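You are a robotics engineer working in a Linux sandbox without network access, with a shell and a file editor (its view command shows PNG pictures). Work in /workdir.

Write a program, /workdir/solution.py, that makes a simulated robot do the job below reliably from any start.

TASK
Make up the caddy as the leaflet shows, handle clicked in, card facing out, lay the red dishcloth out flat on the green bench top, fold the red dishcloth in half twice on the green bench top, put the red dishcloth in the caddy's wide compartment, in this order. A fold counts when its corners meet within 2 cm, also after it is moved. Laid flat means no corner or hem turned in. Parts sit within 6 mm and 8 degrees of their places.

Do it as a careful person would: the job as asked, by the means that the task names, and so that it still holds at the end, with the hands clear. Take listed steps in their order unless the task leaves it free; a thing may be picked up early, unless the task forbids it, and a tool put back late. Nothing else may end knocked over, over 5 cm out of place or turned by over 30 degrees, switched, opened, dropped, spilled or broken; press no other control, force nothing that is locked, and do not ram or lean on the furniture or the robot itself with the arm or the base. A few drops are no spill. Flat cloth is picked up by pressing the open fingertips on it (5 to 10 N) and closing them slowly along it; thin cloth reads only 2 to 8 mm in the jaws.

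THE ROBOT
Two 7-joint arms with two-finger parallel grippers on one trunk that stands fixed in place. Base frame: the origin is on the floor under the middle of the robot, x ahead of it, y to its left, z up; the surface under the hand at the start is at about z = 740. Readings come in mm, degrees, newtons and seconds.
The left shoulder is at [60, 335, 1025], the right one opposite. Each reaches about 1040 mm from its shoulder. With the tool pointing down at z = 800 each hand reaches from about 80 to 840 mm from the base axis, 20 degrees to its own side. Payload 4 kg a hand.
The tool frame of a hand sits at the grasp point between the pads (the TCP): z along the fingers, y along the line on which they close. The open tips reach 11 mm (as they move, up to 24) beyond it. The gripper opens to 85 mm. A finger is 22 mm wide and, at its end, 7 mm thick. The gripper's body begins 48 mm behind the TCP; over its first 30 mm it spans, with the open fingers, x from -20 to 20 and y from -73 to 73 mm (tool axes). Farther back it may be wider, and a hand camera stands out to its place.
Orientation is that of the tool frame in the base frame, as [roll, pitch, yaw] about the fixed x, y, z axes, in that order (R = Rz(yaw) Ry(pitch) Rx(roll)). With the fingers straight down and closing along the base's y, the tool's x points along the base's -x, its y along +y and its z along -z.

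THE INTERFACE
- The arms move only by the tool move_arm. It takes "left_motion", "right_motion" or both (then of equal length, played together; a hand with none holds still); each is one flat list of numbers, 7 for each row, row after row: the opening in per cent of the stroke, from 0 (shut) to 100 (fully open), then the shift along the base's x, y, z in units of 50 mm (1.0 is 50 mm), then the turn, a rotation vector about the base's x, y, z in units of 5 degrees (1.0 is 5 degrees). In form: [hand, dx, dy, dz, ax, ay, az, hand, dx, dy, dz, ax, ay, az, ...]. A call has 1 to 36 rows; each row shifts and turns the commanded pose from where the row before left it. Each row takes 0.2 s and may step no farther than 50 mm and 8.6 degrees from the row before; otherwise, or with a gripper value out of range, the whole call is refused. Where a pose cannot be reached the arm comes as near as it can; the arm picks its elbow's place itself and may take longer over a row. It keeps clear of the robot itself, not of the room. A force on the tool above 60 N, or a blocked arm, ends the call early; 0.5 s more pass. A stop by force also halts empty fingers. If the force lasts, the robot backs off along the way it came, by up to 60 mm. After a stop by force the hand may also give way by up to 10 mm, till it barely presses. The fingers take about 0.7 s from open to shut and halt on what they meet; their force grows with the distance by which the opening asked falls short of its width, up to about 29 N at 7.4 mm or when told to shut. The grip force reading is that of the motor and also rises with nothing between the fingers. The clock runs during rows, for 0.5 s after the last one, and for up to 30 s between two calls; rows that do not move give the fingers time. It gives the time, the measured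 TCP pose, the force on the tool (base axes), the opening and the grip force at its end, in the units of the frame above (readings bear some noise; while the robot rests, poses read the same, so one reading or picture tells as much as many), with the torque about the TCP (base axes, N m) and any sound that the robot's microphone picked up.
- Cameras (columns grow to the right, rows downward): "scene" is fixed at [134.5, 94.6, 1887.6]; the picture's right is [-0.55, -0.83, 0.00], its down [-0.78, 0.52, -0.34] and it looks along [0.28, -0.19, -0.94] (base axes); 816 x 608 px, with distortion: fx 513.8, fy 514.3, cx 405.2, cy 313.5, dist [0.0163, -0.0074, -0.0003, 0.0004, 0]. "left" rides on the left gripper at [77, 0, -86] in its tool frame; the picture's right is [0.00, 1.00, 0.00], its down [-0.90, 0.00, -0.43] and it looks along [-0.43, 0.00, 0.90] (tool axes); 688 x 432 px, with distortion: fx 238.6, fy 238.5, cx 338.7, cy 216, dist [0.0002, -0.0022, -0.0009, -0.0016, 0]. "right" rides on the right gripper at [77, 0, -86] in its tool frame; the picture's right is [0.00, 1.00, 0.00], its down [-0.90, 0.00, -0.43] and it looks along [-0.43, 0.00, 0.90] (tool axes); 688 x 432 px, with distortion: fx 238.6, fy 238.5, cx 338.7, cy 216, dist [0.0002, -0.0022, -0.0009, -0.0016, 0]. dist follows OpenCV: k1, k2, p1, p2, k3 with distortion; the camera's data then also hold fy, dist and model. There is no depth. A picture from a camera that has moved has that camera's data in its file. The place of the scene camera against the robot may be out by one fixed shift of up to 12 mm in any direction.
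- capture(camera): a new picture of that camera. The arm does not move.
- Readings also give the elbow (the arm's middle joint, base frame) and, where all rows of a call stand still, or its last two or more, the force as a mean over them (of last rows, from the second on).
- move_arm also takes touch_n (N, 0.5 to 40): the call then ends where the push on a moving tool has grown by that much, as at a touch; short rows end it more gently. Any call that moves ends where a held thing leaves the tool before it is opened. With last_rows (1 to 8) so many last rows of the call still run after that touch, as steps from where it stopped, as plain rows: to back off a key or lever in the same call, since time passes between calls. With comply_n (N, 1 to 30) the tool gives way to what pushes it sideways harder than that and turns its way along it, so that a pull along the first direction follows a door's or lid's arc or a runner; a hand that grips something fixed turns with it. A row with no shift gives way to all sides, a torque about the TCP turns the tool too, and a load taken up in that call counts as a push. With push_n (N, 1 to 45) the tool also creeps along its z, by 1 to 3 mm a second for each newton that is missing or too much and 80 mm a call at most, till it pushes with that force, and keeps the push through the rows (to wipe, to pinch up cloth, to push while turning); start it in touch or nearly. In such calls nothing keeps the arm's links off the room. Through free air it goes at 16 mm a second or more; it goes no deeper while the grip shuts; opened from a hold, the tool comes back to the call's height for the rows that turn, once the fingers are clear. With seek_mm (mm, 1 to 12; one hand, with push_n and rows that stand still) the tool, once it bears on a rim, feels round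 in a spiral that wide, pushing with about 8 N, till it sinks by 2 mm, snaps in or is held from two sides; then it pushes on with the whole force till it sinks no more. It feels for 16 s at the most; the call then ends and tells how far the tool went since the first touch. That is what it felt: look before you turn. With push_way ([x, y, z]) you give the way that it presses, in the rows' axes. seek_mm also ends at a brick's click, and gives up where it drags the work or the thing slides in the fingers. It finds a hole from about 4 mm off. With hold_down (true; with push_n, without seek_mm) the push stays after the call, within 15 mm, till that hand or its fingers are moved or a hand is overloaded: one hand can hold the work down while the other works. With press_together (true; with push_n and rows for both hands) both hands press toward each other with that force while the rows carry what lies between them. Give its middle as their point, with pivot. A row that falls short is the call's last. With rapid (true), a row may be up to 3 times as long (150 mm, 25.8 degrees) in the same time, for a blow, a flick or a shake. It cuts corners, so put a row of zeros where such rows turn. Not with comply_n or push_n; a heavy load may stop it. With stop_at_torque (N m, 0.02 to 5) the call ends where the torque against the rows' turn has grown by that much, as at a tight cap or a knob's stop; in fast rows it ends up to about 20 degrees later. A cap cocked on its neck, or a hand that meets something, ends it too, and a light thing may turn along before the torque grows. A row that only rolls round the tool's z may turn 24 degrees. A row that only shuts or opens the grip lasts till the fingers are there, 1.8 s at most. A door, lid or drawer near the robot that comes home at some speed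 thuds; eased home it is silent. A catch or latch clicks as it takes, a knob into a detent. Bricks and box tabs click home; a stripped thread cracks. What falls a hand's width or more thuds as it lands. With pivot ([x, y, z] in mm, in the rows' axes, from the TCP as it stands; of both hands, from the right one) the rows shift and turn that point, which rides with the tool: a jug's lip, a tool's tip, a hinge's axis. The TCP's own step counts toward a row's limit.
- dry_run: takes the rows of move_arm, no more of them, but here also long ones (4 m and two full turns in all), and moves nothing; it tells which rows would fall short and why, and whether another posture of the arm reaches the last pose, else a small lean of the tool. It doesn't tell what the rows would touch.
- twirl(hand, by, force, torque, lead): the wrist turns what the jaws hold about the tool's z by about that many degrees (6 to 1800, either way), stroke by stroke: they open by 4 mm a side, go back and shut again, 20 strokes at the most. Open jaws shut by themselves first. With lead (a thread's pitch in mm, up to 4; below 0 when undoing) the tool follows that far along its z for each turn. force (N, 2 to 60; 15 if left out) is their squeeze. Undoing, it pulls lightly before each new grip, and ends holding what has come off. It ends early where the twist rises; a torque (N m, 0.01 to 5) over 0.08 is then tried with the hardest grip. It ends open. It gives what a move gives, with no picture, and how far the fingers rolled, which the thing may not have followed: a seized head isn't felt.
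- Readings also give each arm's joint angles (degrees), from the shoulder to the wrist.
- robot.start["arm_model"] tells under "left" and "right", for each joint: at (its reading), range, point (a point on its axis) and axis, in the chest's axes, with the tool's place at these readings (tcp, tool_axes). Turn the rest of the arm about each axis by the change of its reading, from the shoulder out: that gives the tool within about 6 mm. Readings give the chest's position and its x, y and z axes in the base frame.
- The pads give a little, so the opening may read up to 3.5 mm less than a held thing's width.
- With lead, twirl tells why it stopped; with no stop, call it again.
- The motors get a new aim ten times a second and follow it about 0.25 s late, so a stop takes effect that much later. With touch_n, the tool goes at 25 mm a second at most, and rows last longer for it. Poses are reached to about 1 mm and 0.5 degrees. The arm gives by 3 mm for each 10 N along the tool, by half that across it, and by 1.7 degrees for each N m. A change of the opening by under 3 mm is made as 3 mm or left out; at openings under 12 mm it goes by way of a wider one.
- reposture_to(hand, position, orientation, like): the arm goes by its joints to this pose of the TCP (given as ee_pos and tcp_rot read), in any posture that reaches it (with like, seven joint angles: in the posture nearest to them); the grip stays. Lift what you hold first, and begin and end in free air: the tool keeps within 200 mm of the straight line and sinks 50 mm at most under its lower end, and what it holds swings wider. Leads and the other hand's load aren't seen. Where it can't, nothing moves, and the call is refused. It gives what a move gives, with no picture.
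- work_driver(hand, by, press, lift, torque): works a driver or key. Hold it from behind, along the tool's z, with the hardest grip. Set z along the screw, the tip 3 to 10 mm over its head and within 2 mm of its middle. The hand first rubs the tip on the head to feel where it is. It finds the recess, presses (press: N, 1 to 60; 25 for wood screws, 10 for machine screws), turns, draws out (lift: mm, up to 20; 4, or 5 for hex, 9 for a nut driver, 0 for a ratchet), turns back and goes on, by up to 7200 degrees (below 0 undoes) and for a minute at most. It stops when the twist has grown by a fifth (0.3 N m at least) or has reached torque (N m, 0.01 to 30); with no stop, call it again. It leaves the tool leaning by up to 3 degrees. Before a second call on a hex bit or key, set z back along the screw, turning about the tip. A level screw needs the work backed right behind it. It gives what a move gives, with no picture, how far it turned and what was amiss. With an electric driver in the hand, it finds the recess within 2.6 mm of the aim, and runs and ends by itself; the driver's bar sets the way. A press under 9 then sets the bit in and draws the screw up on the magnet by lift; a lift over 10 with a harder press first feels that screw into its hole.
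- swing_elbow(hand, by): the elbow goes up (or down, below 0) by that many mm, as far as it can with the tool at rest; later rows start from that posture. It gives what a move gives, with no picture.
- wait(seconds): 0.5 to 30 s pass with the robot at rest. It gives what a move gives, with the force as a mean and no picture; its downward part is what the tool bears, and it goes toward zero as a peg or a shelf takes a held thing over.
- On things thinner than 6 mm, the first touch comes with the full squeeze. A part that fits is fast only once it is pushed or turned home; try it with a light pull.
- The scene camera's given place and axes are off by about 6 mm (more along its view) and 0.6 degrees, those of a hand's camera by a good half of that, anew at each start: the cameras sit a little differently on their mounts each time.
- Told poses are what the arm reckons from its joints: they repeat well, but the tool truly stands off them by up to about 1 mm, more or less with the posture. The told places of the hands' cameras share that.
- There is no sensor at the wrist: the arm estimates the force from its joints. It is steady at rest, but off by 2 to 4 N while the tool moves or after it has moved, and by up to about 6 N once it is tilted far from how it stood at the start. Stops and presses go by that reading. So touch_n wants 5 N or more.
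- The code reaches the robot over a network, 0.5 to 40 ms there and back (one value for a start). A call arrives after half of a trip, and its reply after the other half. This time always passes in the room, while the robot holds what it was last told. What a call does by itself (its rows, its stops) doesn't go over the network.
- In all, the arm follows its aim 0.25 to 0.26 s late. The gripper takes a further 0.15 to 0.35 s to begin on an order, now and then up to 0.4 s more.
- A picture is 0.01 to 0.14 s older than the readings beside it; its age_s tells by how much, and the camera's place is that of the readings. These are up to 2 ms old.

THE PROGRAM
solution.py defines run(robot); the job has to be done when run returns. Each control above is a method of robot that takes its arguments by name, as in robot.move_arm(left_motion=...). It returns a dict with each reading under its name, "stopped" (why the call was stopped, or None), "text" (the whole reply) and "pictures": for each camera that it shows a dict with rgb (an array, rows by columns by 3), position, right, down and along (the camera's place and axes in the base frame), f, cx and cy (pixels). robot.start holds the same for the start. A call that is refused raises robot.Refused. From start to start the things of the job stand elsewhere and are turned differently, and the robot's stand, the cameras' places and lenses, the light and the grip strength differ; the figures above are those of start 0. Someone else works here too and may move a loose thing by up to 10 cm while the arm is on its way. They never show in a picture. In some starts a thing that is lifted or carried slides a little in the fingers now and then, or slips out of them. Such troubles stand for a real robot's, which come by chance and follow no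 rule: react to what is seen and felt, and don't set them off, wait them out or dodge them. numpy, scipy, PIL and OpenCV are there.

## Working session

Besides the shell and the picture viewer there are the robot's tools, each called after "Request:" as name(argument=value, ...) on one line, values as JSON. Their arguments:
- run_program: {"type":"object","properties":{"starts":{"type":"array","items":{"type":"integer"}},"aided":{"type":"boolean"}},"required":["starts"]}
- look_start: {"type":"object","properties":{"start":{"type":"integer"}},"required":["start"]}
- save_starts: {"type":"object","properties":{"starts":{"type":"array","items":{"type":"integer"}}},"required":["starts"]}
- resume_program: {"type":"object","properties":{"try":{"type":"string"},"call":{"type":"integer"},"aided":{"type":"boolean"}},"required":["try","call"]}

Start 0 reads:
time_s: 0.0
left_ee_pos: [530.5, 115.6, 1017.7]
left_tcp_rot: [180.0, 0.0, 180.0]
left_wrist_force: [0.0, 0.0, 0.0]
left_moment: [0.0, 0.0, 0.0]
left_width: 85.1
left_grasp_force: 0.0
left_joint angles: [5.2, 34.2, -35.5, 70.7, 19.3, 80.9, 141.1]
left_elbow: [293.0, 315.9, 1375.0]
right_ee_pos: [537.7, -354.4, 1012.1]
right_tcp_rot: [-180.0, 0.0, 180.0]
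right_wrist_force: [0.0, 0.0, 0.0]
right_moment: [0.0, 0.0, 0.0]
right_width: 85.1
right_grasp_force: 0.1
right_joint angles: [29.8, 31.2, 54.8, 82.5, -25.6, 79.4, -154.3]
right_elbow: [257.0, -226.1, 1382.0]
chest position: [0.0, 0.2, 1024.8]
chest axes: [[1.0, 0.0004, 0.0], [-0.0004, 1.0, 0.0], [0.0, 0.0, 1.0]]
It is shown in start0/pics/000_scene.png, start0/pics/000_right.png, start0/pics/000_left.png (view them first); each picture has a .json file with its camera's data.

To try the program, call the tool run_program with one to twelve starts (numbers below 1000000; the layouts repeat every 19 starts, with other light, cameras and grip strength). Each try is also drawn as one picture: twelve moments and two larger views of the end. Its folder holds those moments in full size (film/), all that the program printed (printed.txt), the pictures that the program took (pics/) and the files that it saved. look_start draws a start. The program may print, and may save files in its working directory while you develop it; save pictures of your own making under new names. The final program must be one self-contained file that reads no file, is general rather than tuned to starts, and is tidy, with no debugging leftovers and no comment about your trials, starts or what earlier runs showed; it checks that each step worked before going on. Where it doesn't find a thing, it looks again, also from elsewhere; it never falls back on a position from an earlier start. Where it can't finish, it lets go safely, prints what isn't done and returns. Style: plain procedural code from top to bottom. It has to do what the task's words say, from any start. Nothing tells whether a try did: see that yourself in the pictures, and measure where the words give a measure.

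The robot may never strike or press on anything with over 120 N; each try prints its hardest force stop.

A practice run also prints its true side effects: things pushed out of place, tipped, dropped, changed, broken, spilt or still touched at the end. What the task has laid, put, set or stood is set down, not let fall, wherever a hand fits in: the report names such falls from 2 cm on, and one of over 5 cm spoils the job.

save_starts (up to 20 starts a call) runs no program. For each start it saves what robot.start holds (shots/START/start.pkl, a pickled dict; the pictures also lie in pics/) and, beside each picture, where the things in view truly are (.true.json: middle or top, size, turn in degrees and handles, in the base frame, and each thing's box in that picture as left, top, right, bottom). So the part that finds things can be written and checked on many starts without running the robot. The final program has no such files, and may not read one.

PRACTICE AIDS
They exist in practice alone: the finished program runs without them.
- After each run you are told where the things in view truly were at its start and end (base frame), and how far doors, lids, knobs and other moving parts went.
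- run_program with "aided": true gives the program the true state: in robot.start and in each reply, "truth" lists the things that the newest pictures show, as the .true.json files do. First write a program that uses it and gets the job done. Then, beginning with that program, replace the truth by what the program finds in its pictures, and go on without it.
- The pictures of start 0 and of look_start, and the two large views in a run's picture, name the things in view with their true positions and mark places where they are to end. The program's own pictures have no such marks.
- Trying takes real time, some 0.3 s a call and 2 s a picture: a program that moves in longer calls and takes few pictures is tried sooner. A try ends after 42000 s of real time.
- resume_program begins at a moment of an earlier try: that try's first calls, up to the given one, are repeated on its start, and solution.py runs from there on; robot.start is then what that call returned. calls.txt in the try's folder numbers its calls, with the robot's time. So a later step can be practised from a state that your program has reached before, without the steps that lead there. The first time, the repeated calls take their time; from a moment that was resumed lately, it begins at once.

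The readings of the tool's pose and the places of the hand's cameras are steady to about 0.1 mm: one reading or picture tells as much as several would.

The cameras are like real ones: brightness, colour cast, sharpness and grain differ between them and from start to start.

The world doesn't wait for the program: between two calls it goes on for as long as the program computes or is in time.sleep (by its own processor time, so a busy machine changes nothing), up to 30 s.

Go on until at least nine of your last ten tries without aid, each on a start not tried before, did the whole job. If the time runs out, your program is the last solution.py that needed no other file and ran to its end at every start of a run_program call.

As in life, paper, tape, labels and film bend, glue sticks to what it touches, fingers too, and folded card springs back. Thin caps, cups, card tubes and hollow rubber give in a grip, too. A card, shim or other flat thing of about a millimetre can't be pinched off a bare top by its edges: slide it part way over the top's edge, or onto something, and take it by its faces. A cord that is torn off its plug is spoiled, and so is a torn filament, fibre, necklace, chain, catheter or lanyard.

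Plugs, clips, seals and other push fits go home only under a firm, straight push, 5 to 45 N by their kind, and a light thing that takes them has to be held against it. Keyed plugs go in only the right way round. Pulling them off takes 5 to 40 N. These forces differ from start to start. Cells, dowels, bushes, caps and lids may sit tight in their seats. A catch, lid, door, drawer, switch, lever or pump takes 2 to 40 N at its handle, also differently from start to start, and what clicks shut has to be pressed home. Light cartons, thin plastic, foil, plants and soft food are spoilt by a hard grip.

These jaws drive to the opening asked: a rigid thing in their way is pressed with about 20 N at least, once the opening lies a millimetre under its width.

```bash
cd /workdir; ls -laR . | head -50; cat start0/pics/*.json; nproc; free -g; python3 -c "import sys, numpy, scipy, cv2, PIL; print(sys.version, numpy.__version__, scipy.__version__, cv2.__version__, PIL.__version__)"
```

```text
.:
total 16
drwxr-xr-x  4 agent agent 4096 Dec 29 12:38 .
drwxr-xr-x 22 root  root  4096 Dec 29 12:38 ..
drwxr-xr-x  2 agent agent 4096 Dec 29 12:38 pics
drwxr-xr-x  3 agent agent 4096 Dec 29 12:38 start0

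./pics:
total 8
drwxr-xr-x 2 agent agent 4096 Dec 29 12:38 .
drwxr-xr-x 4 agent agent 4096 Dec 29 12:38 ..

./start0:
total 12
drwxr-xr-x 3 agent agent 4096 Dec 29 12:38 .
drwxr-xr-x 4 agent agent 4096 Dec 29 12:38 ..
drwxr-xr-x 2 agent agent 4096 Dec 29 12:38 pics

./start0/pics:
total 1456
drwxr-xr-x 2 agent agent   4096 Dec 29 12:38 .
drwxr-xr-x 3 agent agent   4096 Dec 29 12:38 ..
-rw-r--r-- 1 agent agent    267 Jan  1  1970 000_left.json
-rw-r--r-- 1 agent agent 374019 Jan  1  1970 000_left.png
-rw-r--r-- 1 agent agent    275 Jan  1  1970 000_right.json
-rw-r--r-- 1 agent agent 445424 Jan  1  1970 000_right.png
-rw-r--r-- 1 agent agent    274 Jan  1  1970 000_scene.json
-rw-r--r-- 1 agent agent 645182 Jan  1  1970 000_scene.png
{"position": [454.0, 115.8, 1104.3], "right": [0.0001, 1.0, -0.0002], "down": [0.9029, -0.0, 0.43], "along": [0.43, -0.0002, -0.9029], "f": 238.6, "cx": 338.7, "cy": 216.0, "fy": 238.5, "dist": [0.0002, -0.0022, -0.0009, -0.0016, 0], "model": "radial", "age_s": 0.13}{"position": [459.9, -353.3, 1097.7], "right": [0.0006, 1.0, 0.0001], "down": [0.9026, -0.0005, 0.4303], "along": [0.4303, -0.0002, -0.9026], "f": 238.6, "cx": 338.7, "cy": 216.0, "fy": 238.5, "dist": [0.0002, -0.0022, -0.0009, -0.0016, 0], "model": "radial", "age_s": 0.121}{"position": [134.5, 94.6, 1887.6], "right": [-0.552, -0.8338, 0.0], "down": [-0.7842, 0.5191, -0.3399], "along": [0.2834, -0.1876, -0.9405], "f": 513.8, "cx": 405.2, "cy": 313.5, "fy": 514.3, "dist": [0.0163, -0.0074, -0.0003, 0.0004, 0], "model": "radial", "age_s": 0.127}2
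               total        used        free      shared  buff/cache   available
Mem:               3           0           3           0           0           3
Swap:              0           0           0
3.13.15 (main, Aug  5 2026, 12:25:43) [GCC 15.3.0] 2.3.5 1.16.1 4.12.0 12.3.0
```

View /workdir/start0/pics/000_scene.png

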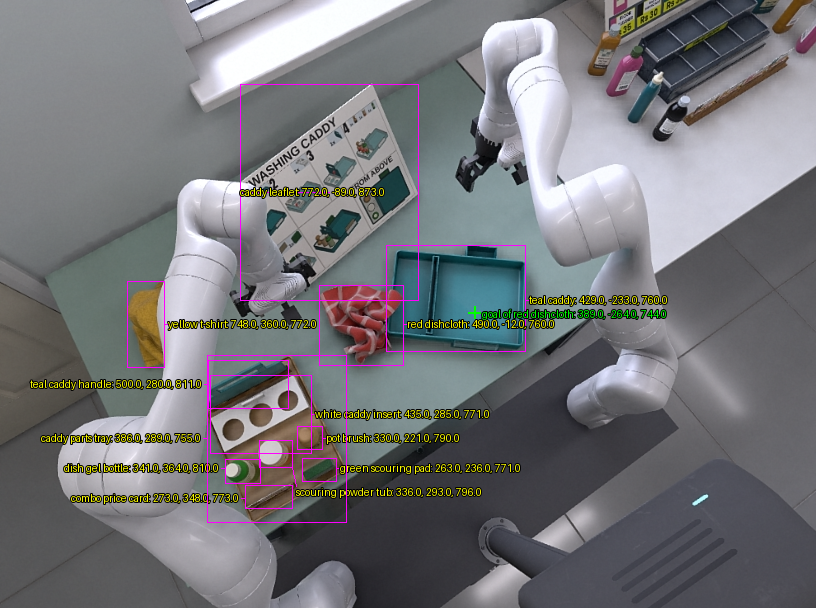

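View /workdir/start0/pics/000_right.png

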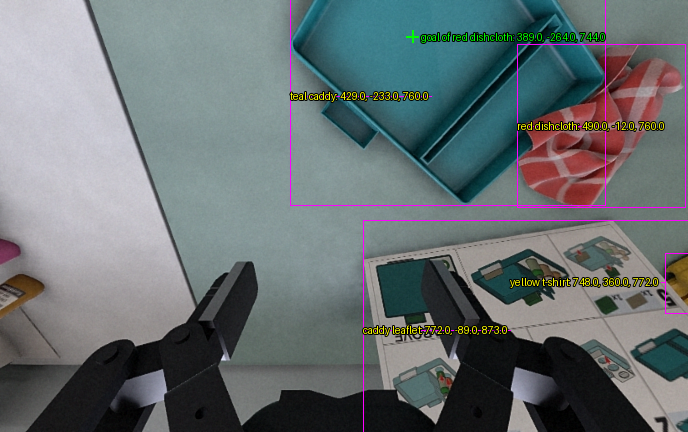

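View /workdir/start0/pics/000_left.png

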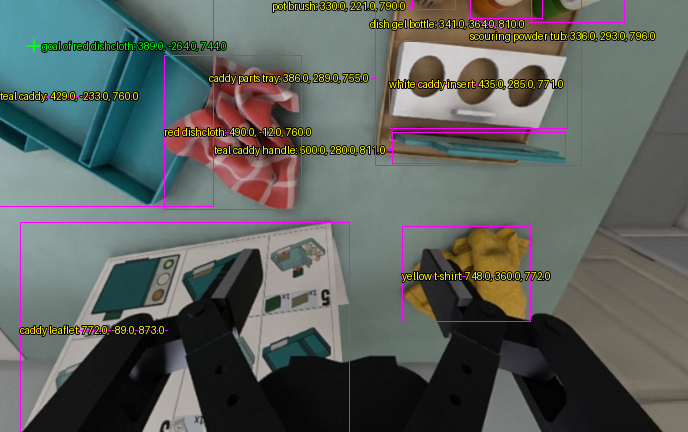

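Request:
save_starts(starts=[0,1,2,3,4,5,6,7,8,9,10,11,12,13,14,15,16,17,18])

```text
shots/0: start.pkl, pics/000_scene.true.json, pics/000_right.true.json, pics/000_left.true.json
shots/1: start.pkl, pics/000_scene.true.json, pics/000_right.true.json, pics/000_left.true.json
shots/2: start.pkl, pics/000_scene.true.json, pics/000_right.true.json, pics/000_left.true.json
shots/3: start.pkl, pics/000_scene.true.json, pics/000_right.true.json, pics/000_left.true.json
shots/4: start.pkl, pics/000_scene.true.json, pics/000_right.true.json, pics/000_left.true.json
shots/5: start.pkl, pics/000_scene.true.json, pics/000_right.true.json, pics/000_left.true.json
shots/6: start.pkl, pics/000_scene.true.json, pics/000_right.true.json, pics/000_left.true.json
shots/7: start.pkl, pics/000_scene.true.json, pics/000_right.true.json, pics/000_left.true.json
shots/8: start.pkl, pics/000_scene.true.json, pics/000_right.true.json, pics/000_left.true.json
shots/9: start.pkl, pics/000_scene.true.json, pics/000_right.true.json, pics/000_left.true.json
shots/10: start.pkl, pics/000_scene.true.json, pics/000_right.true.json, pics/000_left.true.json
shots/11: start.pkl, pics/000_scene.true.json, pics/000_right.true.json, pics/000_left.true.json
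shots/12: start.pkl, pics/000_scene.true.json, pics/000_right.true.json, pics/000_left.true.json
shots/13: start.pkl, pics/000_scene.true.json, pics/000_right.true.json, pics/000_left.true.json
shots/14: start.pkl, pics/000_scene.true.json, pics/000_right.true.json, pics/000_left.true.json
shots/15: start.pkl, pics/000_scene.true.json, pics/000_right.true.json, pics/000_left.true.json
shots/16: start.pkl, pics/000_scene.true.json, pics/000_right.true.json, pics/000_left.true.json
shots/17: start.pkl, pics/000_scene.true.json, pics/000_right.true.json, pics/000_left.true.json
shots/18: start.pkl, pics/000_scene.true.json, pics/000_right.true.json, pics/000_left.true.json
```

```bash
cd /workdir; ls shots/0/pics; python3 -c "
import json
d=json.load(open('shots/0/pics/000_scene.true.json'))
print(type(d))
for x in (d if isinstance(d,list) else d.items()): print(x)
import pickle
s=pickle.load(open('shots/0/start.pkl','rb'))
for k,v in s.items():
    if k=='pictures':
        for c,p in v.items(): print(c,{a:(b if a!='rgb' else b.shape) for a,b in p.items()})
    else: print(k,v)
"
python3 -c "
import cv2,numpy as np
for g in range(5):
    ims=[]
    for i in range(g*4,g*4+4):
        if i<19:
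            im=cv2.imread(f'shots/{i}/pics/000_scene.png'); cv2.putText(im,str(i),(10,40),0,1.4,(0,0,255),3)
        else: im=np.zeros_like(im)
        ims.append(im)
    cv2.imwrite(f'pics/m{g}.png',np.vstack([np.hstack(ims[:2]),np.hstack(ims[2:])]))
"
```

```text
000_left.json
000_left.png
000_left.true.json
000_right.json
000_right.png
000_right.true.json
000_scene.json
000_scene.png
000_scene.true.json
<class 'dict'>
('time_s', 0.0)
('things', [{'name': 'teal caddy', 'centre': [429.0, -233.0, 760.0], 'size': [310.0, 249.0, 40.0], 'yaw': -129.0, 'tilt': 0, 'foot_top_z': [740.0, 780.0], 'box': [386, 245, 525, 351]}, {'name': 'white caddy insert', 'centre': [435.0, 285.0, 771.0], 'size': [80.0, 196.0, 50.0], 'yaw': -4.0, 'tilt': 0, 'foot_top_z': [746.0, 796.0], 'box': [210, 375, 311, 453]}, {'name': 'dish gel bottle', 'centre': [341.0, 364.0, 810.0], 'size': [41.0, 41.0, 129.0], 'yaw': -94.0, 'tilt': 0, 'foot_top_z': [746.0, 875.0], 'box': [225, 459, 260, 483]}, {'name': 'scouring powder tub', 'centre': [336.0, 293.0, 796.0], 'size': [47.0, 47.0, 100.0], 'yaw': -94.0, 'tilt': 0, 'foot_top_z': [746.0, 846.0], 'box': [259, 440, 292, 467]}, {'name': 'pot brush', 'centre': [330.0, 221.0, 790.0], 'size': [43.0, 43.0, 88.0], 'yaw': -94.0, 'tilt': 0, 'foot_top_z': [746.0, 834.0], 'box': [297, 426, 322, 449]}, {'name': 'combo price card', 'centre': [273.0, 348.0, 773.0], 'size': [90.0, 1.0, 55.0], 'yaw': -94.0, 'tilt': 2, 'foot_top_z': [746.0, 801.0], 'box': [245, 485, 292, 508]}, {'name': 'green scouring pad', 'centre': [263.0, 236.0, 771.0], 'size': [62.0, 20.0, 50.0], 'yaw': -94.0, 'tilt': 0, 'foot_top_z': [746.0, 796.0], 'box': [302, 458, 336, 481]}, {'name': 'teal caddy handle', 'centre': [500.0, 280.0, 811.0], 'size': [6.0, 183.0, 130.0], 'yaw': -4.0, 'tilt': 0, 'foot_top_z':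 [746.0, 876.0], 'box': [208, 360, 288, 408]}, {'name': 'red dishcloth', 'centre': [490.0, -12.0, 760.0], 'corners': [[402.0, -32.0, 757.0], [530.0, -99.0, 752.0], [607.0, 41.0, 752.0], [415.0, 45.0, 741.0]], 'top_z': 802.0, 'own_corners': [[465.0, 60.0, 741.0], [405.0, -28.0, 786.0], [488.0, -119.0, 772.0], [592.0, 7.0, 741.0]], 'lies_open': 0.28, 'box': [319, 285, 403, 365]}, {'name': 'green bench top', 'top': [620.0, -35.0, 740.0], 'size': [1200.0, 790.0], 'yaw': 90.0}, {'name': "caddy's wide compartment", 'top': [389.0, -264.0, 744.0], 'size': [196.0, 198.0], 'yaw': -129.0}, {'name': 'caddy parts tray', 'centre': [386.0, 289.0, 755.0], 'size': [220.0, 290.0, 30.0], 'yaw': -94.0, 'tilt': 0, 'foot_top_z': [740.0, 770.0], 'box': [207, 355, 346, 522]}, {'name': 'caddy leaflet', 'centre': [772.0, -89.0, 873.0], 'size': [420.0, 193.0, 265.0], 'yaw': -80.0, 'tilt': 0, 'foot_top_z': [740.0, 1005.0], 'box': [240, 84, 418, 300]}, {'name': 'yellow t-shirt', 'centre': [748.0, 360.0, 772.0], 'corners': [[647.0, 410.0, 744.0], [795.0, 242.0, 748.0], [847.0, 315.0, 742.0], [677.0, 459.0, 743.0]], 'top_z': 851.0, 'own_corners': [[669.0, 355.0, 741.0], [741.0, 363.0, 741.0], [797.0, 261.0, 741.0], [693.0, 437.0, 741.0]], 'lies_open': 0.2, 'neck': [832.0, 337.0, 745.0], 'box': [127, 281, 164, 367]}])
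stopped None
text time_s: 0.0
left_ee_pos: [530.5, 115.6, 1017.7]
left_tcp_rot: [180.0, 0.0, 180.0]
left_wrist_force: [0.0, 0.0, 0.0]
left_moment: [0.0, 0.0, 0.0]
left_width: 85.1
left_grasp_force: 0.0
left_joint angles: [5.2, 34.2, -35.5, 70.7, 19.3, 80.9, 141.1]
left_elbow: [293.0, 315.9, 1375.0]
right_ee_pos: [537.7, -354.4, 1012.1]
right_tcp_rot: [-180.0, 0.0, 180.0]
right_wrist_force: [0.0, 0.0, 0.0]
right_moment: [0.0, 0.0, 0.0]
right_width: 85.1
right_grasp_force: 0.1
right_joint angles: [29.8, 31.2, 54.8, 82.5, -25.6, 79.4, -154.3]
right_elbow: [257.0, -226.1, 1382.0]
chest position: [0.0, 0.2, 1024.8]
chest axes: [[1.0, 0.0004, 0.0], [-0.0004, 1.0, 0.0], [0.0, 0.0, 1.0]]
time_s 0.0
left_ee_pos [530.5, 115.6, 1017.7]
left_tcp_rot [180.0, 0.0, 180.0]
left_wrist_force [0.0, 0.0, 0.0]
left_moment [0.0, 0.0, 0.0]
left_width 85.1
left_grasp_force 0.0
left_joint angles [5.2, 34.2, -35.5, 70.7, 19.3, 80.9, 141.1]
left_elbow [293.0, 315.9, 1375.0]
right_ee_pos [537.7, -354.4, 1012.1]
right_tcp_rot [-180.0, 0.0, 180.0]
right_wrist_force [0.0, 0.0, 0.0]
right_moment [0.0, 0.0, 0.0]
right_width 85.1
right_grasp_force 0.1
right_joint angles [29.8, 31.2, 54.8, 82.5, -25.6, 79.4, -154.3]
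right_elbow [257.0, -226.1, 1382.0]
chest position [0.0, 0.2, 1024.8]
chest axes [[1.0, 0.0004, 0.0], [-0.0004, 1.0, 0.0], [0.0, 0.0, 1.0]]
scene {'position': array([ 134.5,   94.6, 1887.6]), 'right': array([-0.552 , -0.8338,  0.    ]), 'down': array([-0.7842,  0.5191, -0.3399]), 'along': array([ 0.2834, -0.1876, -0.9405]), 'f': 513.8, 'cx': 405.2, 'cy': 313.5, 'fy': 514.3, 'dist': array([ 0.0163, -0.0074, -0.0003,  0.0004,  0.    ]), 'model': 'radial', 'age_s': 0.127, 'rgb': (608, 816, 3)}
right {'position': array([ 459.9, -353.3, 1097.7]), 'right': array([6.e-04, 1.e+00, 1.e-04]), 'down': array([ 9.026e-01, -5.000e-04,  4.303e-01]), 'along': array([ 4.303e-01, -2.000e-04, -9.026e-01]), 'f': 238.6, 'cx': 338.7, 'cy': 216.0, 'fy': 238.5, 'dist': array([ 0.0002, -0.0022, -0.0009, -0.0016,  0.    ]), 'model': 'radial', 'age_s': 0.121, 'rgb': (432, 688, 3)}
left {'position': array([ 454. ,  115.8, 1104.3]), 'right': array([ 1.e-04,  1.e+00, -2.e-04]), 'down': array([ 0.9029, -0.    ,  0.43  ]), 'along': array([ 4.300e-01, -2.000e-04, -9.029e-01]), 'f': 238.6, 'cx': 338.7, 'cy': 216.0, 'fy': 238.5, 'dist': array([ 0.0002, -0.0022, -0.0009, -0.0016,  0.    ]), 'model': 'radial', 'age_s': 0.13, 'rgb': (432, 688, 3)}
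arm_model {'left': {'at': [5.2, 34.16, -35.46, 70.74, 19.27, 80.89, 141.13], 'range': [[-175.0, 175.0], [-126.0, 126.0], [-175.0, 175.0], [2.0, 145.0], [-175.0, 175.0], [-117.0, 117.0], [-175.0, 175.0]], 'point': [[60.0, 330.0, -128.4], [60.5, 335.4, 0.0], [178.7, 331.0, 174.1], [292.8, 315.4, 350.2], [449.5, 181.3, 319.2], [530.8, 115.5, 302.4], [530.6, 115.5, 134.9]], 'axis': [[0.0, 0.0, -1.0], [0.0906, 0.9959, 0.0], [0.5592, -0.0509, 0.8275], [0.5519, 0.7677, -0.3257], [0.7685, -0.6198, -0.1589], [0.6278, 0.7784, 0.0001], [-0.0004, 0.0005, -1.0]], 'slides': [False, False, False, False, False, False, False], 'tcp': [530.5, 115.5, -7.1], 'tool_axes': [[-1.0, 0.0003, 0.0004], [0.0003, 1.0, 0.0005], [-0.0004, 0.0005, -1.0]]}, 'right': {'at': [29.8, 31.21, 54.8, 82.46, -25.56, 79.42, -154.32], 'range': [[-175.0, 175.0], [-126.0, 126.0], [-175.0, 175.0], [2.0, 145.0], [-175.0, 175.0], [-117.0, 117.0], [-175.0, 175.0]], 'point': [[60.0, -330.0, -128.4], [62.7, -334.7, 0.0], [160.5, -286.0, 179.9], [257.1, -226.4, 357.2], [443.7, -309.9, 316.1], [537.6, -354.9, 296.6], [537.7, -354.6, 129.2]], 'axis': [[0.0, 0.0, 1.0], [-0.4969, 0.8678, 0.0], [-0.4497, -0.2575, -0.8552], [0.32, 0.8475, -0.4234], [-0.8857, 0.4263, 0.184], [0.4338, 0.901, 0.0007], [0.0001, -0.0008, 1.0]], 'slides': [False, False, False, False, False, False, False], 'tcp': [537.7, -354.5, -12.9], 'tool_axes': [[-1.0, 0.0005, 0.0001], [0.0005, 1.0, 0.0008], [-0.0001, 0.0008, -1.0]]}}
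```

View /workdir/pics/m0.png

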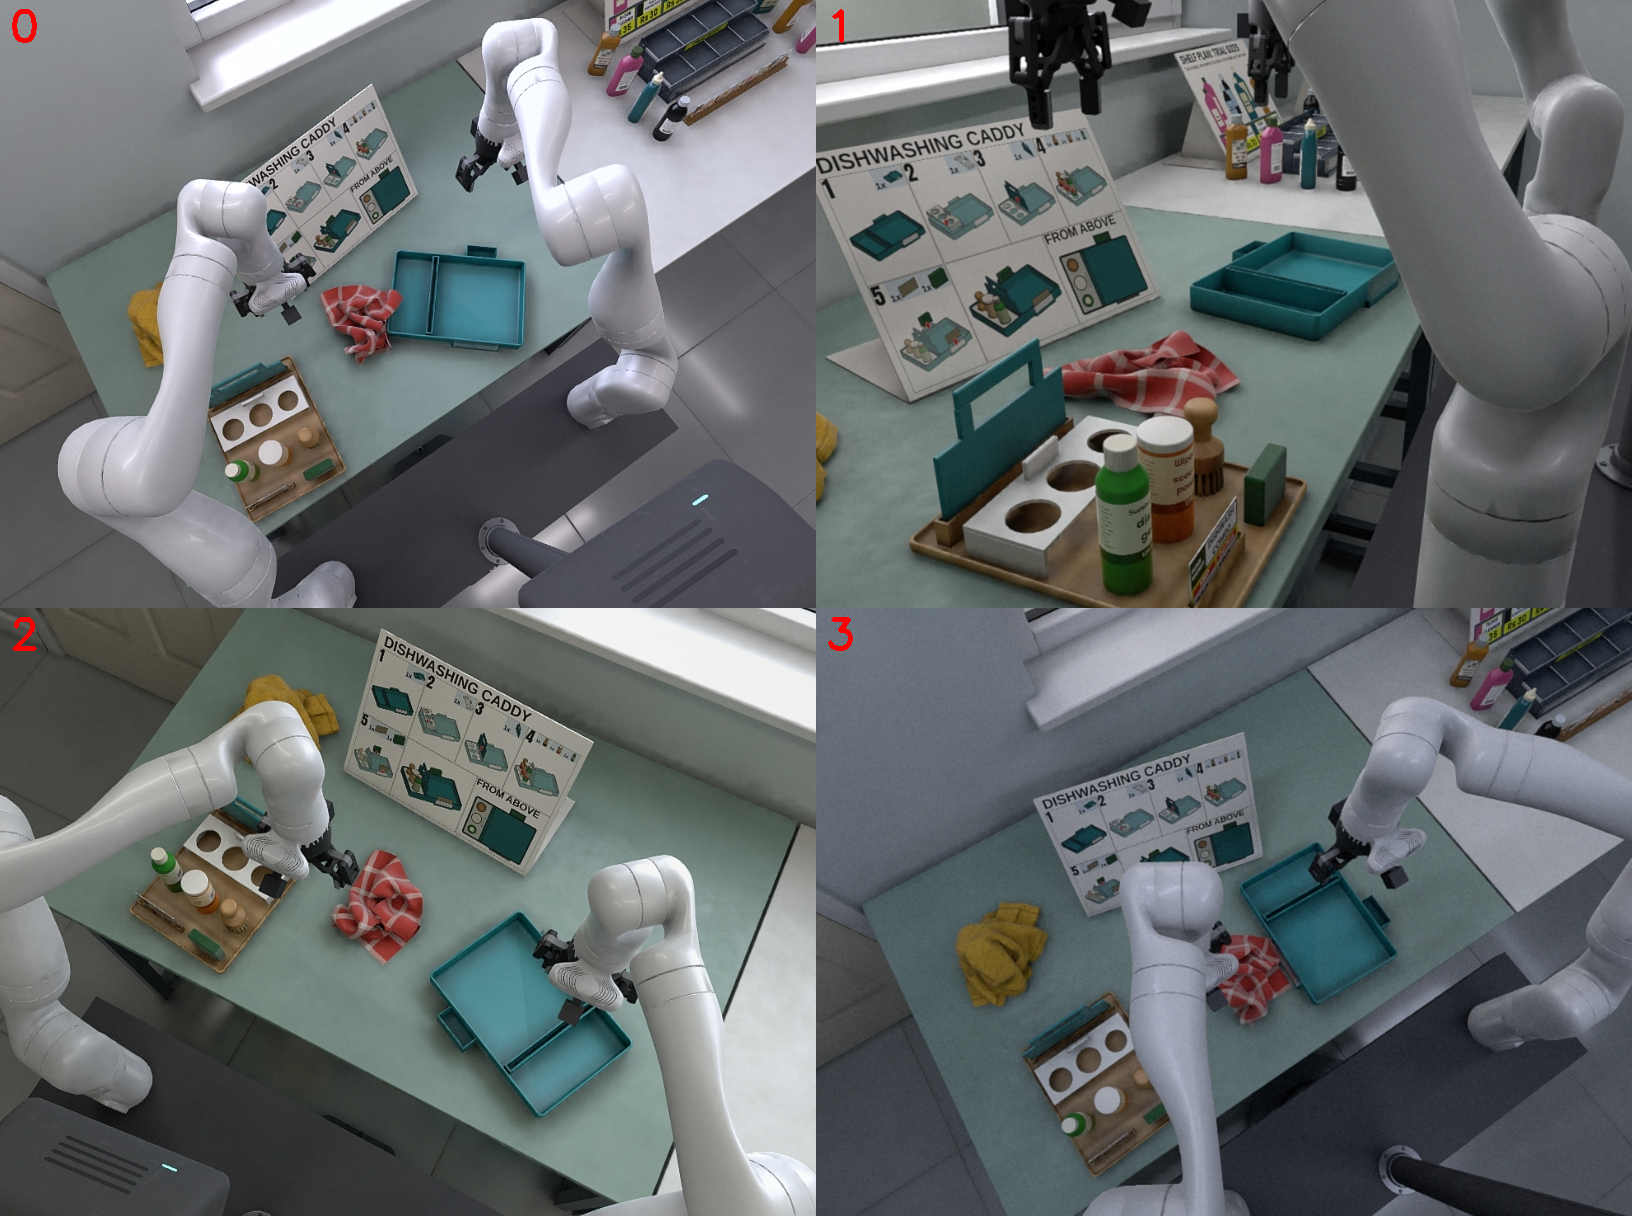

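```bash
cd /workdir; python3 -c "
import json,pickle,numpy as np
for i in range(19):
    T={}
    for c in ['scene','left','right']:
        for t in json.load(open(f'shots/{i}/pics/000_{c}.true.json'))['things']: T[t['name']]=t
    s=pickle.load(open(f'shots/{i}/start.pkl','rb'))
    p=s['pictures']['scene']
    print(i,'cam',p['position'],p['f'],p['rgb'].shape,s['pictures']['left']['f'],s['pictures']['left']['rgb'].shape,s['pictures']['right']['f'],'L',s['left_ee_pos'],s['left_tcp_rot'],'R',s['right_ee_pos'],s['right_tcp_rot'], s['chest position'])
    for n in ['teal caddy','caddy parts tray','caddy leaflet','red dishcloth','yellow t-shirt','green bench top']:
        t=T.get(n)
        if t: print('    ',n,t.get('centre',t.get('top')),t.get('yaw'),t.get('size',''),t.get('lies_open',''),t.get('top_z',''))
"
```

```text
0 cam [ 134.5   94.6 1887.6] 513.8 (608, 816, 3) 238.6 (432, 688, 3) 238.6 L [530.5, 115.6, 1017.7] [180.0, 0.0, 180.0] R [537.7, -354.4, 1012.1] [-180.0, 0.0, 180.0] [0.0, 0.2, 1024.8]
     teal caddy [429.0, -233.0, 760.0] -129.0 [310.0, 249.0, 40.0]  
     caddy parts tray [386.0, 289.0, 755.0] -94.0 [220.0, 290.0, 30.0]  
     caddy leaflet [772.0, -89.0, 873.0] -80.0 [420.0, 193.0, 265.0]  
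     red dishcloth [490.0, -12.0, 760.0] None  0.28 802.0
     yellow t-shirt [748.0, 360.0, 772.0] None  0.2 851.0
     green bench top [620.0, -35.0, 740.0] 90.0 [1200.0, 790.0]  
1 cam [  43.6  809.5 1205.4] 825.5 (608, 816, 3) 238.6 (432, 688, 3) 238.6 L [539.5, 66.5, 1063.6] [180.0, 0.0, -180.0] R [503.8, -447.3, 1012.2] [-180.0, 0.0, -179.8] [0.1, -0.0, 1025.0]
     teal caddy [415.0, -329.0, 760.0] -100.0 [310.0, 249.0, 40.0]  
     caddy parts tray [380.0, 270.0, 755.0] -90.0 [220.0, 290.0, 30.0]  
     caddy leaflet [739.0, -46.0, 873.0] -105.0 [420.0, 193.0, 265.0]  
     red dishcloth [467.0, 36.0, 757.0] None  0.32 786.0
     green bench top [620.0, -35.0, 740.0] 90.0 [1200.0, 790.0]  
2 cam [  71.6 -205.6 2182.5] 825.5 (608, 816, 3) 238.6 (432, 688, 3) 238.6 L [439.9, 133.0, 1090.6] [180.0, 0.0, -180.0] R [467.7, -277.5, 1072.8] [180.0, 0.0, 179.8] [0.0, -0.0, 1024.8]
     teal caddy [476.0, -231.0, 760.0] 64.0 [310.0, 249.0, 40.0]  
     caddy parts tray [455.0, 375.0, 755.0] -97.0 [220.0, 290.0, 30.0]  
     red dishcloth [535.0, 90.0, 758.0] None  0.27 795.0
     green bench top [670.0, 65.0, 740.0] 90.0 [1200.0, 790.0]  
3 cam [ 237.7  227.1 1907.2] 553.4 (608, 816, 3) 238.6 (432, 688, 3) 238.6 L [429.9, 162.7, 1066.3] [180.0, 0.0, -180.0] R [436.5, -145.7, 1079.1] [-179.9, -0.1, 180.0] [-0.0, 0.0, 1024.8]
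     teal caddy [438.0, -163.0, 760.0] 178.0 [310.0, 249.0, 40.0]  
     caddy parts tray [400.0, 402.0, 755.0] -87.0 [220.0, 290.0, 30.0]  
     caddy leaflet [773.0, 38.0, 873.0] -102.0 [420.0, 193.0, 265.0]  
     red dishcloth [417.0, 52.0, 758.0] None  0.34 803.0
     green bench top [620.0, 65.0, 740.0] 90.0 [1200.0, 790.0]  
4 cam [  63.7  805.  1415.7] 615.8 (608, 816, 3) 238.6 (432, 688, 3) 238.6 L [444.8, 115.4, 1086.6] [-180.0, 0.0, -180.0] R [487.9, -238.4, 1026.3] [-180.0, 0.1, -179.9] [-0.1, 0.1, 1024.6]
     teal caddy [465.0, -222.0, 760.0] -50.0 [310.0, 249.0, 40.0]  
     caddy parts tray [405.0, 384.0, 755.0] -86.0 [220.0, 290.0, 30.0]  
     red dishcloth [423.0, 44.0, 757.0] None  0.34 800.0
     green bench top [620.0, 65.0, 740.0] 90.0 [1200.0, 790.0]  
5 cam [ 182.5  887.9 1456.7] 632.1 (608, 816, 3) 238.6 (432, 688, 3) 238.6 L [437.3, 143.0, 1047.2] [179.9, 0.0, 180.0] R [484.0, -247.4, 1079.1] [179.9, 0.1, -179.9] [-0.0, 0.1, 1024.8]
     teal caddy [413.0, -153.0, 760.0] 89.0 [310.0, 249.0, 40.0]  
     caddy parts tray [396.0, 401.0, 755.0] -79.0 [220.0, 290.0, 30.0]  
     caddy leaflet [743.0, 17.0, 873.0] -107.0 [420.0, 193.0, 265.0]  
     red dishcloth [446.0, 72.0, 761.0] None  0.28 802.0
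     green bench top [620.0, 65.0, 740.0] 90.0 [1200.0, 790.0]  
6 cam [ 151.9   -7.2 1879.4] 675.9 (608, 816, 3) 238.6 (432, 688, 3) 238.6 L [442.6, 124.9, 1055.9] [180.0, 0.0, -179.9] R [478.7, -257.6, 1050.1] [-179.9, 0.1, -180.0] [-0.0, 0.1, 1024.7]
     teal caddy [437.0, -378.0, 760.0] -128.0 [310.0, 249.0, 40.0]  
     caddy parts tray [402.0, 391.0, 755.0] -94.0 [220.0, 290.0, 30.0]  
     caddy leaflet [694.0, 124.0, 873.0] -89.0 [420.0, 193.0, 265.0]  
     red dishcloth [434.0, 63.0, 759.0] None  0.27 806.0
     green bench top [620.0, 65.0, 740.0] 90.0 [1200.0, 790.0]  
7 cam [ -31.2 -396.1 1674.4] 775.9 (608, 816, 3) 238.6 (432, 688, 3) 238.6 L [522.9, 148.6, 1025.2] [179.9, 0.1, -179.8] R [464.0, -283.7, 1054.8] [-179.9, 0.1, 180.0] [0.1, 0.1, 1024.8]
     teal caddy [451.0, -239.0, 760.0] -149.0 [310.0, 249.0, 40.0]  
     caddy parts tray [412.0, 373.0, 755.0] -95.0 [220.0, 290.0, 30.0]  
     caddy leaflet [816.0, 27.0, 873.0] -95.0 [420.0, 193.0, 265.0]  
     red dishcloth [494.0, 119.0, 759.0] None  0.31 802.0
     green bench top [620.0, 65.0, 740.0] 90.0 [1200.0, 790.0]  
8 cam [-192.2 1094.5 2166.2] 825.5 (608, 816, 3) 238.6 (432, 688, 3) 238.6 L [494.5, 225.3, 1032.1] [-180.0, 0.1, -179.9] R [437.7, -140.6, 1057.6] [-180.0, 0.0, -180.0] [-0.1, 0.1, 1024.7]
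     teal caddy [556.0, -203.0, 760.0] -19.0 [310.0, 249.0, 40.0]  
     caddy parts tray [487.0, 455.0, 755.0] -87.0 [220.0, 290.0, 30.0]  
     red dishcloth [555.0, 116.0, 757.0] None  0.31 801.0
     green bench top [720.0, 115.0, 740.0] 90.0 [1200.0, 790.0]  
9 cam [ 161.4  -59.8 1884.2] 759.6 (608, 816, 3) 238.6 (432, 688, 3) 238.6 L [495.9, 222.3, 1036.0] [180.0, 0.0, -179.9] R [482.3, -250.6, 1022.2] [-180.0, 0.1, 180.0] [-0.1, 0.0, 1024.8]
     teal caddy [441.0, -133.0, 760.0] -13.0 [310.0, 249.0, 40.0]  
     caddy parts tray [401.0, 364.0, 755.0] -95.0 [220.0, 290.0, 30.0]  
     caddy leaflet [800.0, 75.0, 873.0] -103.0 [420.0, 193.0, 265.0]  
     red dishcloth [466.0, 57.0, 762.0] None  0.3 802.0
     yellow t-shirt [748.0, 460.0, 772.0] None  0.2 851.0
     green bench top [620.0, 65.0, 740.0] 90.0 [1200.0, 790.0]  
10 cam [ 238.9   -3.  1917. ] 766.9 (608, 816, 3) 238.6 (432, 688, 3) 238.6 L [492.1, 229.9, 991.4] [-179.9, 0.0, 180.0] R [507.9, -193.1, 1030.2] [-180.0, 0.0, -180.0] [-0.0, 0.0, 1024.9]
     teal caddy [525.0, -181.0, 760.0] -88.0 [310.0, 249.0, 40.0]  
     caddy parts tray [443.0, 396.0, 755.0] -96.0 [220.0, 290.0, 30.0]  
     caddy leaflet [845.0, 15.0, 873.0] -92.0 [420.0, 193.0, 265.0]  
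     red dishcloth [491.0, 35.0, 760.0] None  0.3 802.0
     yellow t-shirt [798.0, 459.0, 772.0] None  0.2 851.0
     green bench top [670.0, 65.0, 740.0] 90.0 [1200.0, 790.0]  
11 cam [6.0000e-01 7.6870e+02 1.4605e+03] 726.6 (608, 816, 3) 238.6 (432, 688, 3) 238.6 L [428.3, 167.2, 1076.5] [-179.9, 0.0, -179.9] R [436.2, -145.6, 1086.9] [-180.0, 0.0, 180.0] [0.0, 0.0, 1024.7]
     teal caddy [415.0, -249.0, 760.0] 99.0 [310.0, 249.0, 40.0]  
     caddy parts tray [392.0, 449.0, 755.0] -94.0 [220.0, 290.0, 30.0]  
     caddy leaflet [706.0, 162.0, 873.0] -95.0 [420.0, 193.0, 265.0]  
     red dishcloth [465.0, 91.0, 758.0] None  0.3 801.0
     green bench top [620.0, 115.0, 740.0] 90.0 [1200.0, 790.0]  
12 cam [ 178.5  -29.2 1892.4] 706.1 (608, 816, 3) 238.6 (432, 688, 3) 238.6 L [459.8, 289.7, 1074.7] [180.0, 0.0, -180.0] R [532.2, -108.0, 1022.7] [179.9, 0.1, -180.0] [-0.0, 0.1, 1024.7]
     teal caddy [444.0, -85.0, 760.0] 73.0 [310.0, 249.0, 40.0]  
     caddy parts tray [389.0, 497.0, 755.0] -84.0 [220.0, 290.0, 30.0]  
     caddy leaflet [784.0, 92.0, 873.0] -94.0 [420.0, 193.0, 265.0]  
     red dishcloth [528.0, 168.0, 758.0] None  0.32 800.0
     green bench top [620.0, 165.0, 740.0] 90.0 [1200.0, 790.0]  
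13 cam [-122.8  701.6 1430.2] 797.0 (608, 816, 3) 238.6 (432, 688, 3) 238.6 L [420.4, 186.2, 1087.7] [-180.0, 0.0, -179.9] R [487.1, -241.6, 1008.8] [180.0, 0.1, 179.9] [-0.0, -0.1, 1024.9]
     teal caddy [419.0, -128.0, 760.0] -13.0 [310.0, 249.0, 40.0]  
     caddy parts tray [410.0, 403.0, 755.0] -87.0 [220.0, 290.0, 30.0]  
     red dishcloth [513.0, 39.0, 761.0] None  0.3 801.0
     green bench top [620.0, 65.0, 740.0] 90.0 [1200.0, 790.0]  
14 cam [  448.9 -1268.4  1324.2] 825.5 (608, 816, 3) 238.6 (432, 688, 3) 238.6 L [431.6, 157.4, 1065.2] [-180.0, 0.0, -180.0] R [479.3, -256.7, 1040.6] [180.0, 0.0, 180.0] [0.2, -0.1, 1024.8]
     teal caddy [471.0, -188.0, 760.0] 79.0 [310.0, 249.0, 40.0]  
     caddy parts tray [398.0, 382.0, 755.0] -89.0 [220.0, 290.0, 30.0]  
     caddy leaflet [789.0, 90.0, 873.0] -75.0 [420.0, 193.0, 265.0]  
     red dishcloth [473.0, 61.0, 757.0] None  0.32 795.0
     green bench top [620.0, 65.0, 740.0] 90.0 [1200.0, 790.0]  
15 cam [ 136.1 -106.1 1870.8] 738.9 (608, 816, 3) 238.6 (432, 688, 3) 238.6 L [502.5, 207.0, 1014.7] [180.0, 0.0, -180.0] R [470.3, -272.8, 1053.7] [-180.0, 0.1, 180.0] [-0.2, 0.1, 1024.8]
     teal caddy [420.0, -199.0, 760.0] 102.0 [310.0, 249.0, 40.0]  
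     caddy parts tray [405.0, 373.0, 755.0] -93.0 [220.0, 290.0, 30.0]  
     caddy leaflet [765.0, 73.0, 873.0] -94.0 [420.0, 193.0, 265.0]  
     red dishcloth [491.0, 92.0, 762.0] None  0.23 810.0
     yellow t-shirt [748.0, 460.0, 772.0] None  0.2 851.0
     green bench top [620.0, 65.0, 740.0] 90.0 [1200.0, 790.0]  
16 cam [ 212.4  -88.  1908.6] 743.9 (608, 816, 3) 238.6 (432, 688, 3) 238.6 L [447.5, 105.1, 1091.4] [-180.0, 0.0, -180.0] R [466.7, -278.4, 1021.8] [-179.9, 0.1, -179.8] [0.0, -0.0, 1024.8]
     teal caddy [463.0, -302.0, 760.0] 116.0 [310.0, 249.0, 40.0]  
     caddy parts tray [398.0, 269.0, 755.0] -96.0 [220.0, 290.0, 30.0]  
     red dishcloth [478.0, -44.0, 761.0] None  0.3 804.0
     green bench top [620.0, -35.0, 740.0] 90.0 [1200.0, 790.0]  
17 cam [ 243.3  -15.4 1906.4] 737.8 (608, 816, 3) 238.6 (432, 688, 3) 238.6 L [508.5, 191.1, 1038.0] [180.0, 0.1, -179.9] R [413.1, -201.6, 1083.8] [180.0, 0.0, 180.0] [-0.1, 0.1, 1024.8]
     teal caddy [468.0, -230.0, 760.0] 26.0 [310.0, 249.0, 40.0]  
     caddy parts tray [404.0, 388.0, 755.0] -84.0 [220.0, 290.0, 30.0]  
     caddy leaflet [812.0, 9.0, 873.0] -80.0 [420.0, 193.0, 265.0]  
     red dishcloth [444.0, 137.0, 759.0] None  0.29 803.0
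     yellow t-shirt [748.0, 460.0, 772.0] None  0.2 851.0
     green bench top [620.0, 65.0, 740.0] 90.0 [1200.0, 790.0]  
18 cam [ -300.3 -1291.7  1781.5] 825.5 (608, 816, 3) 238.6 (432, 688, 3) 238.6 L [425.6, 173.5, 1063.6] [179.9, -0.1, -179.9] R [501.7, -209.7, 1020.0] [180.0, 0.1, -180.0] [0.1, 0.1, 1024.8]
     teal caddy [441.0, -238.0, 760.0] -124.0 [310.0, 249.0, 40.0]  
     caddy parts tray [404.0, 392.0, 755.0] -91.0 [220.0, 290.0, 30.0]  
     caddy leaflet [777.0, 26.0, 873.0] -85.0 [420.0, 193.0, 265.0]  
     red dishcloth [473.0, 18.0, 755.0] None  0.38 803.0
     green bench top [620.0, 65.0, 740.0] 90.0 [1200.0, 790.0]  
```

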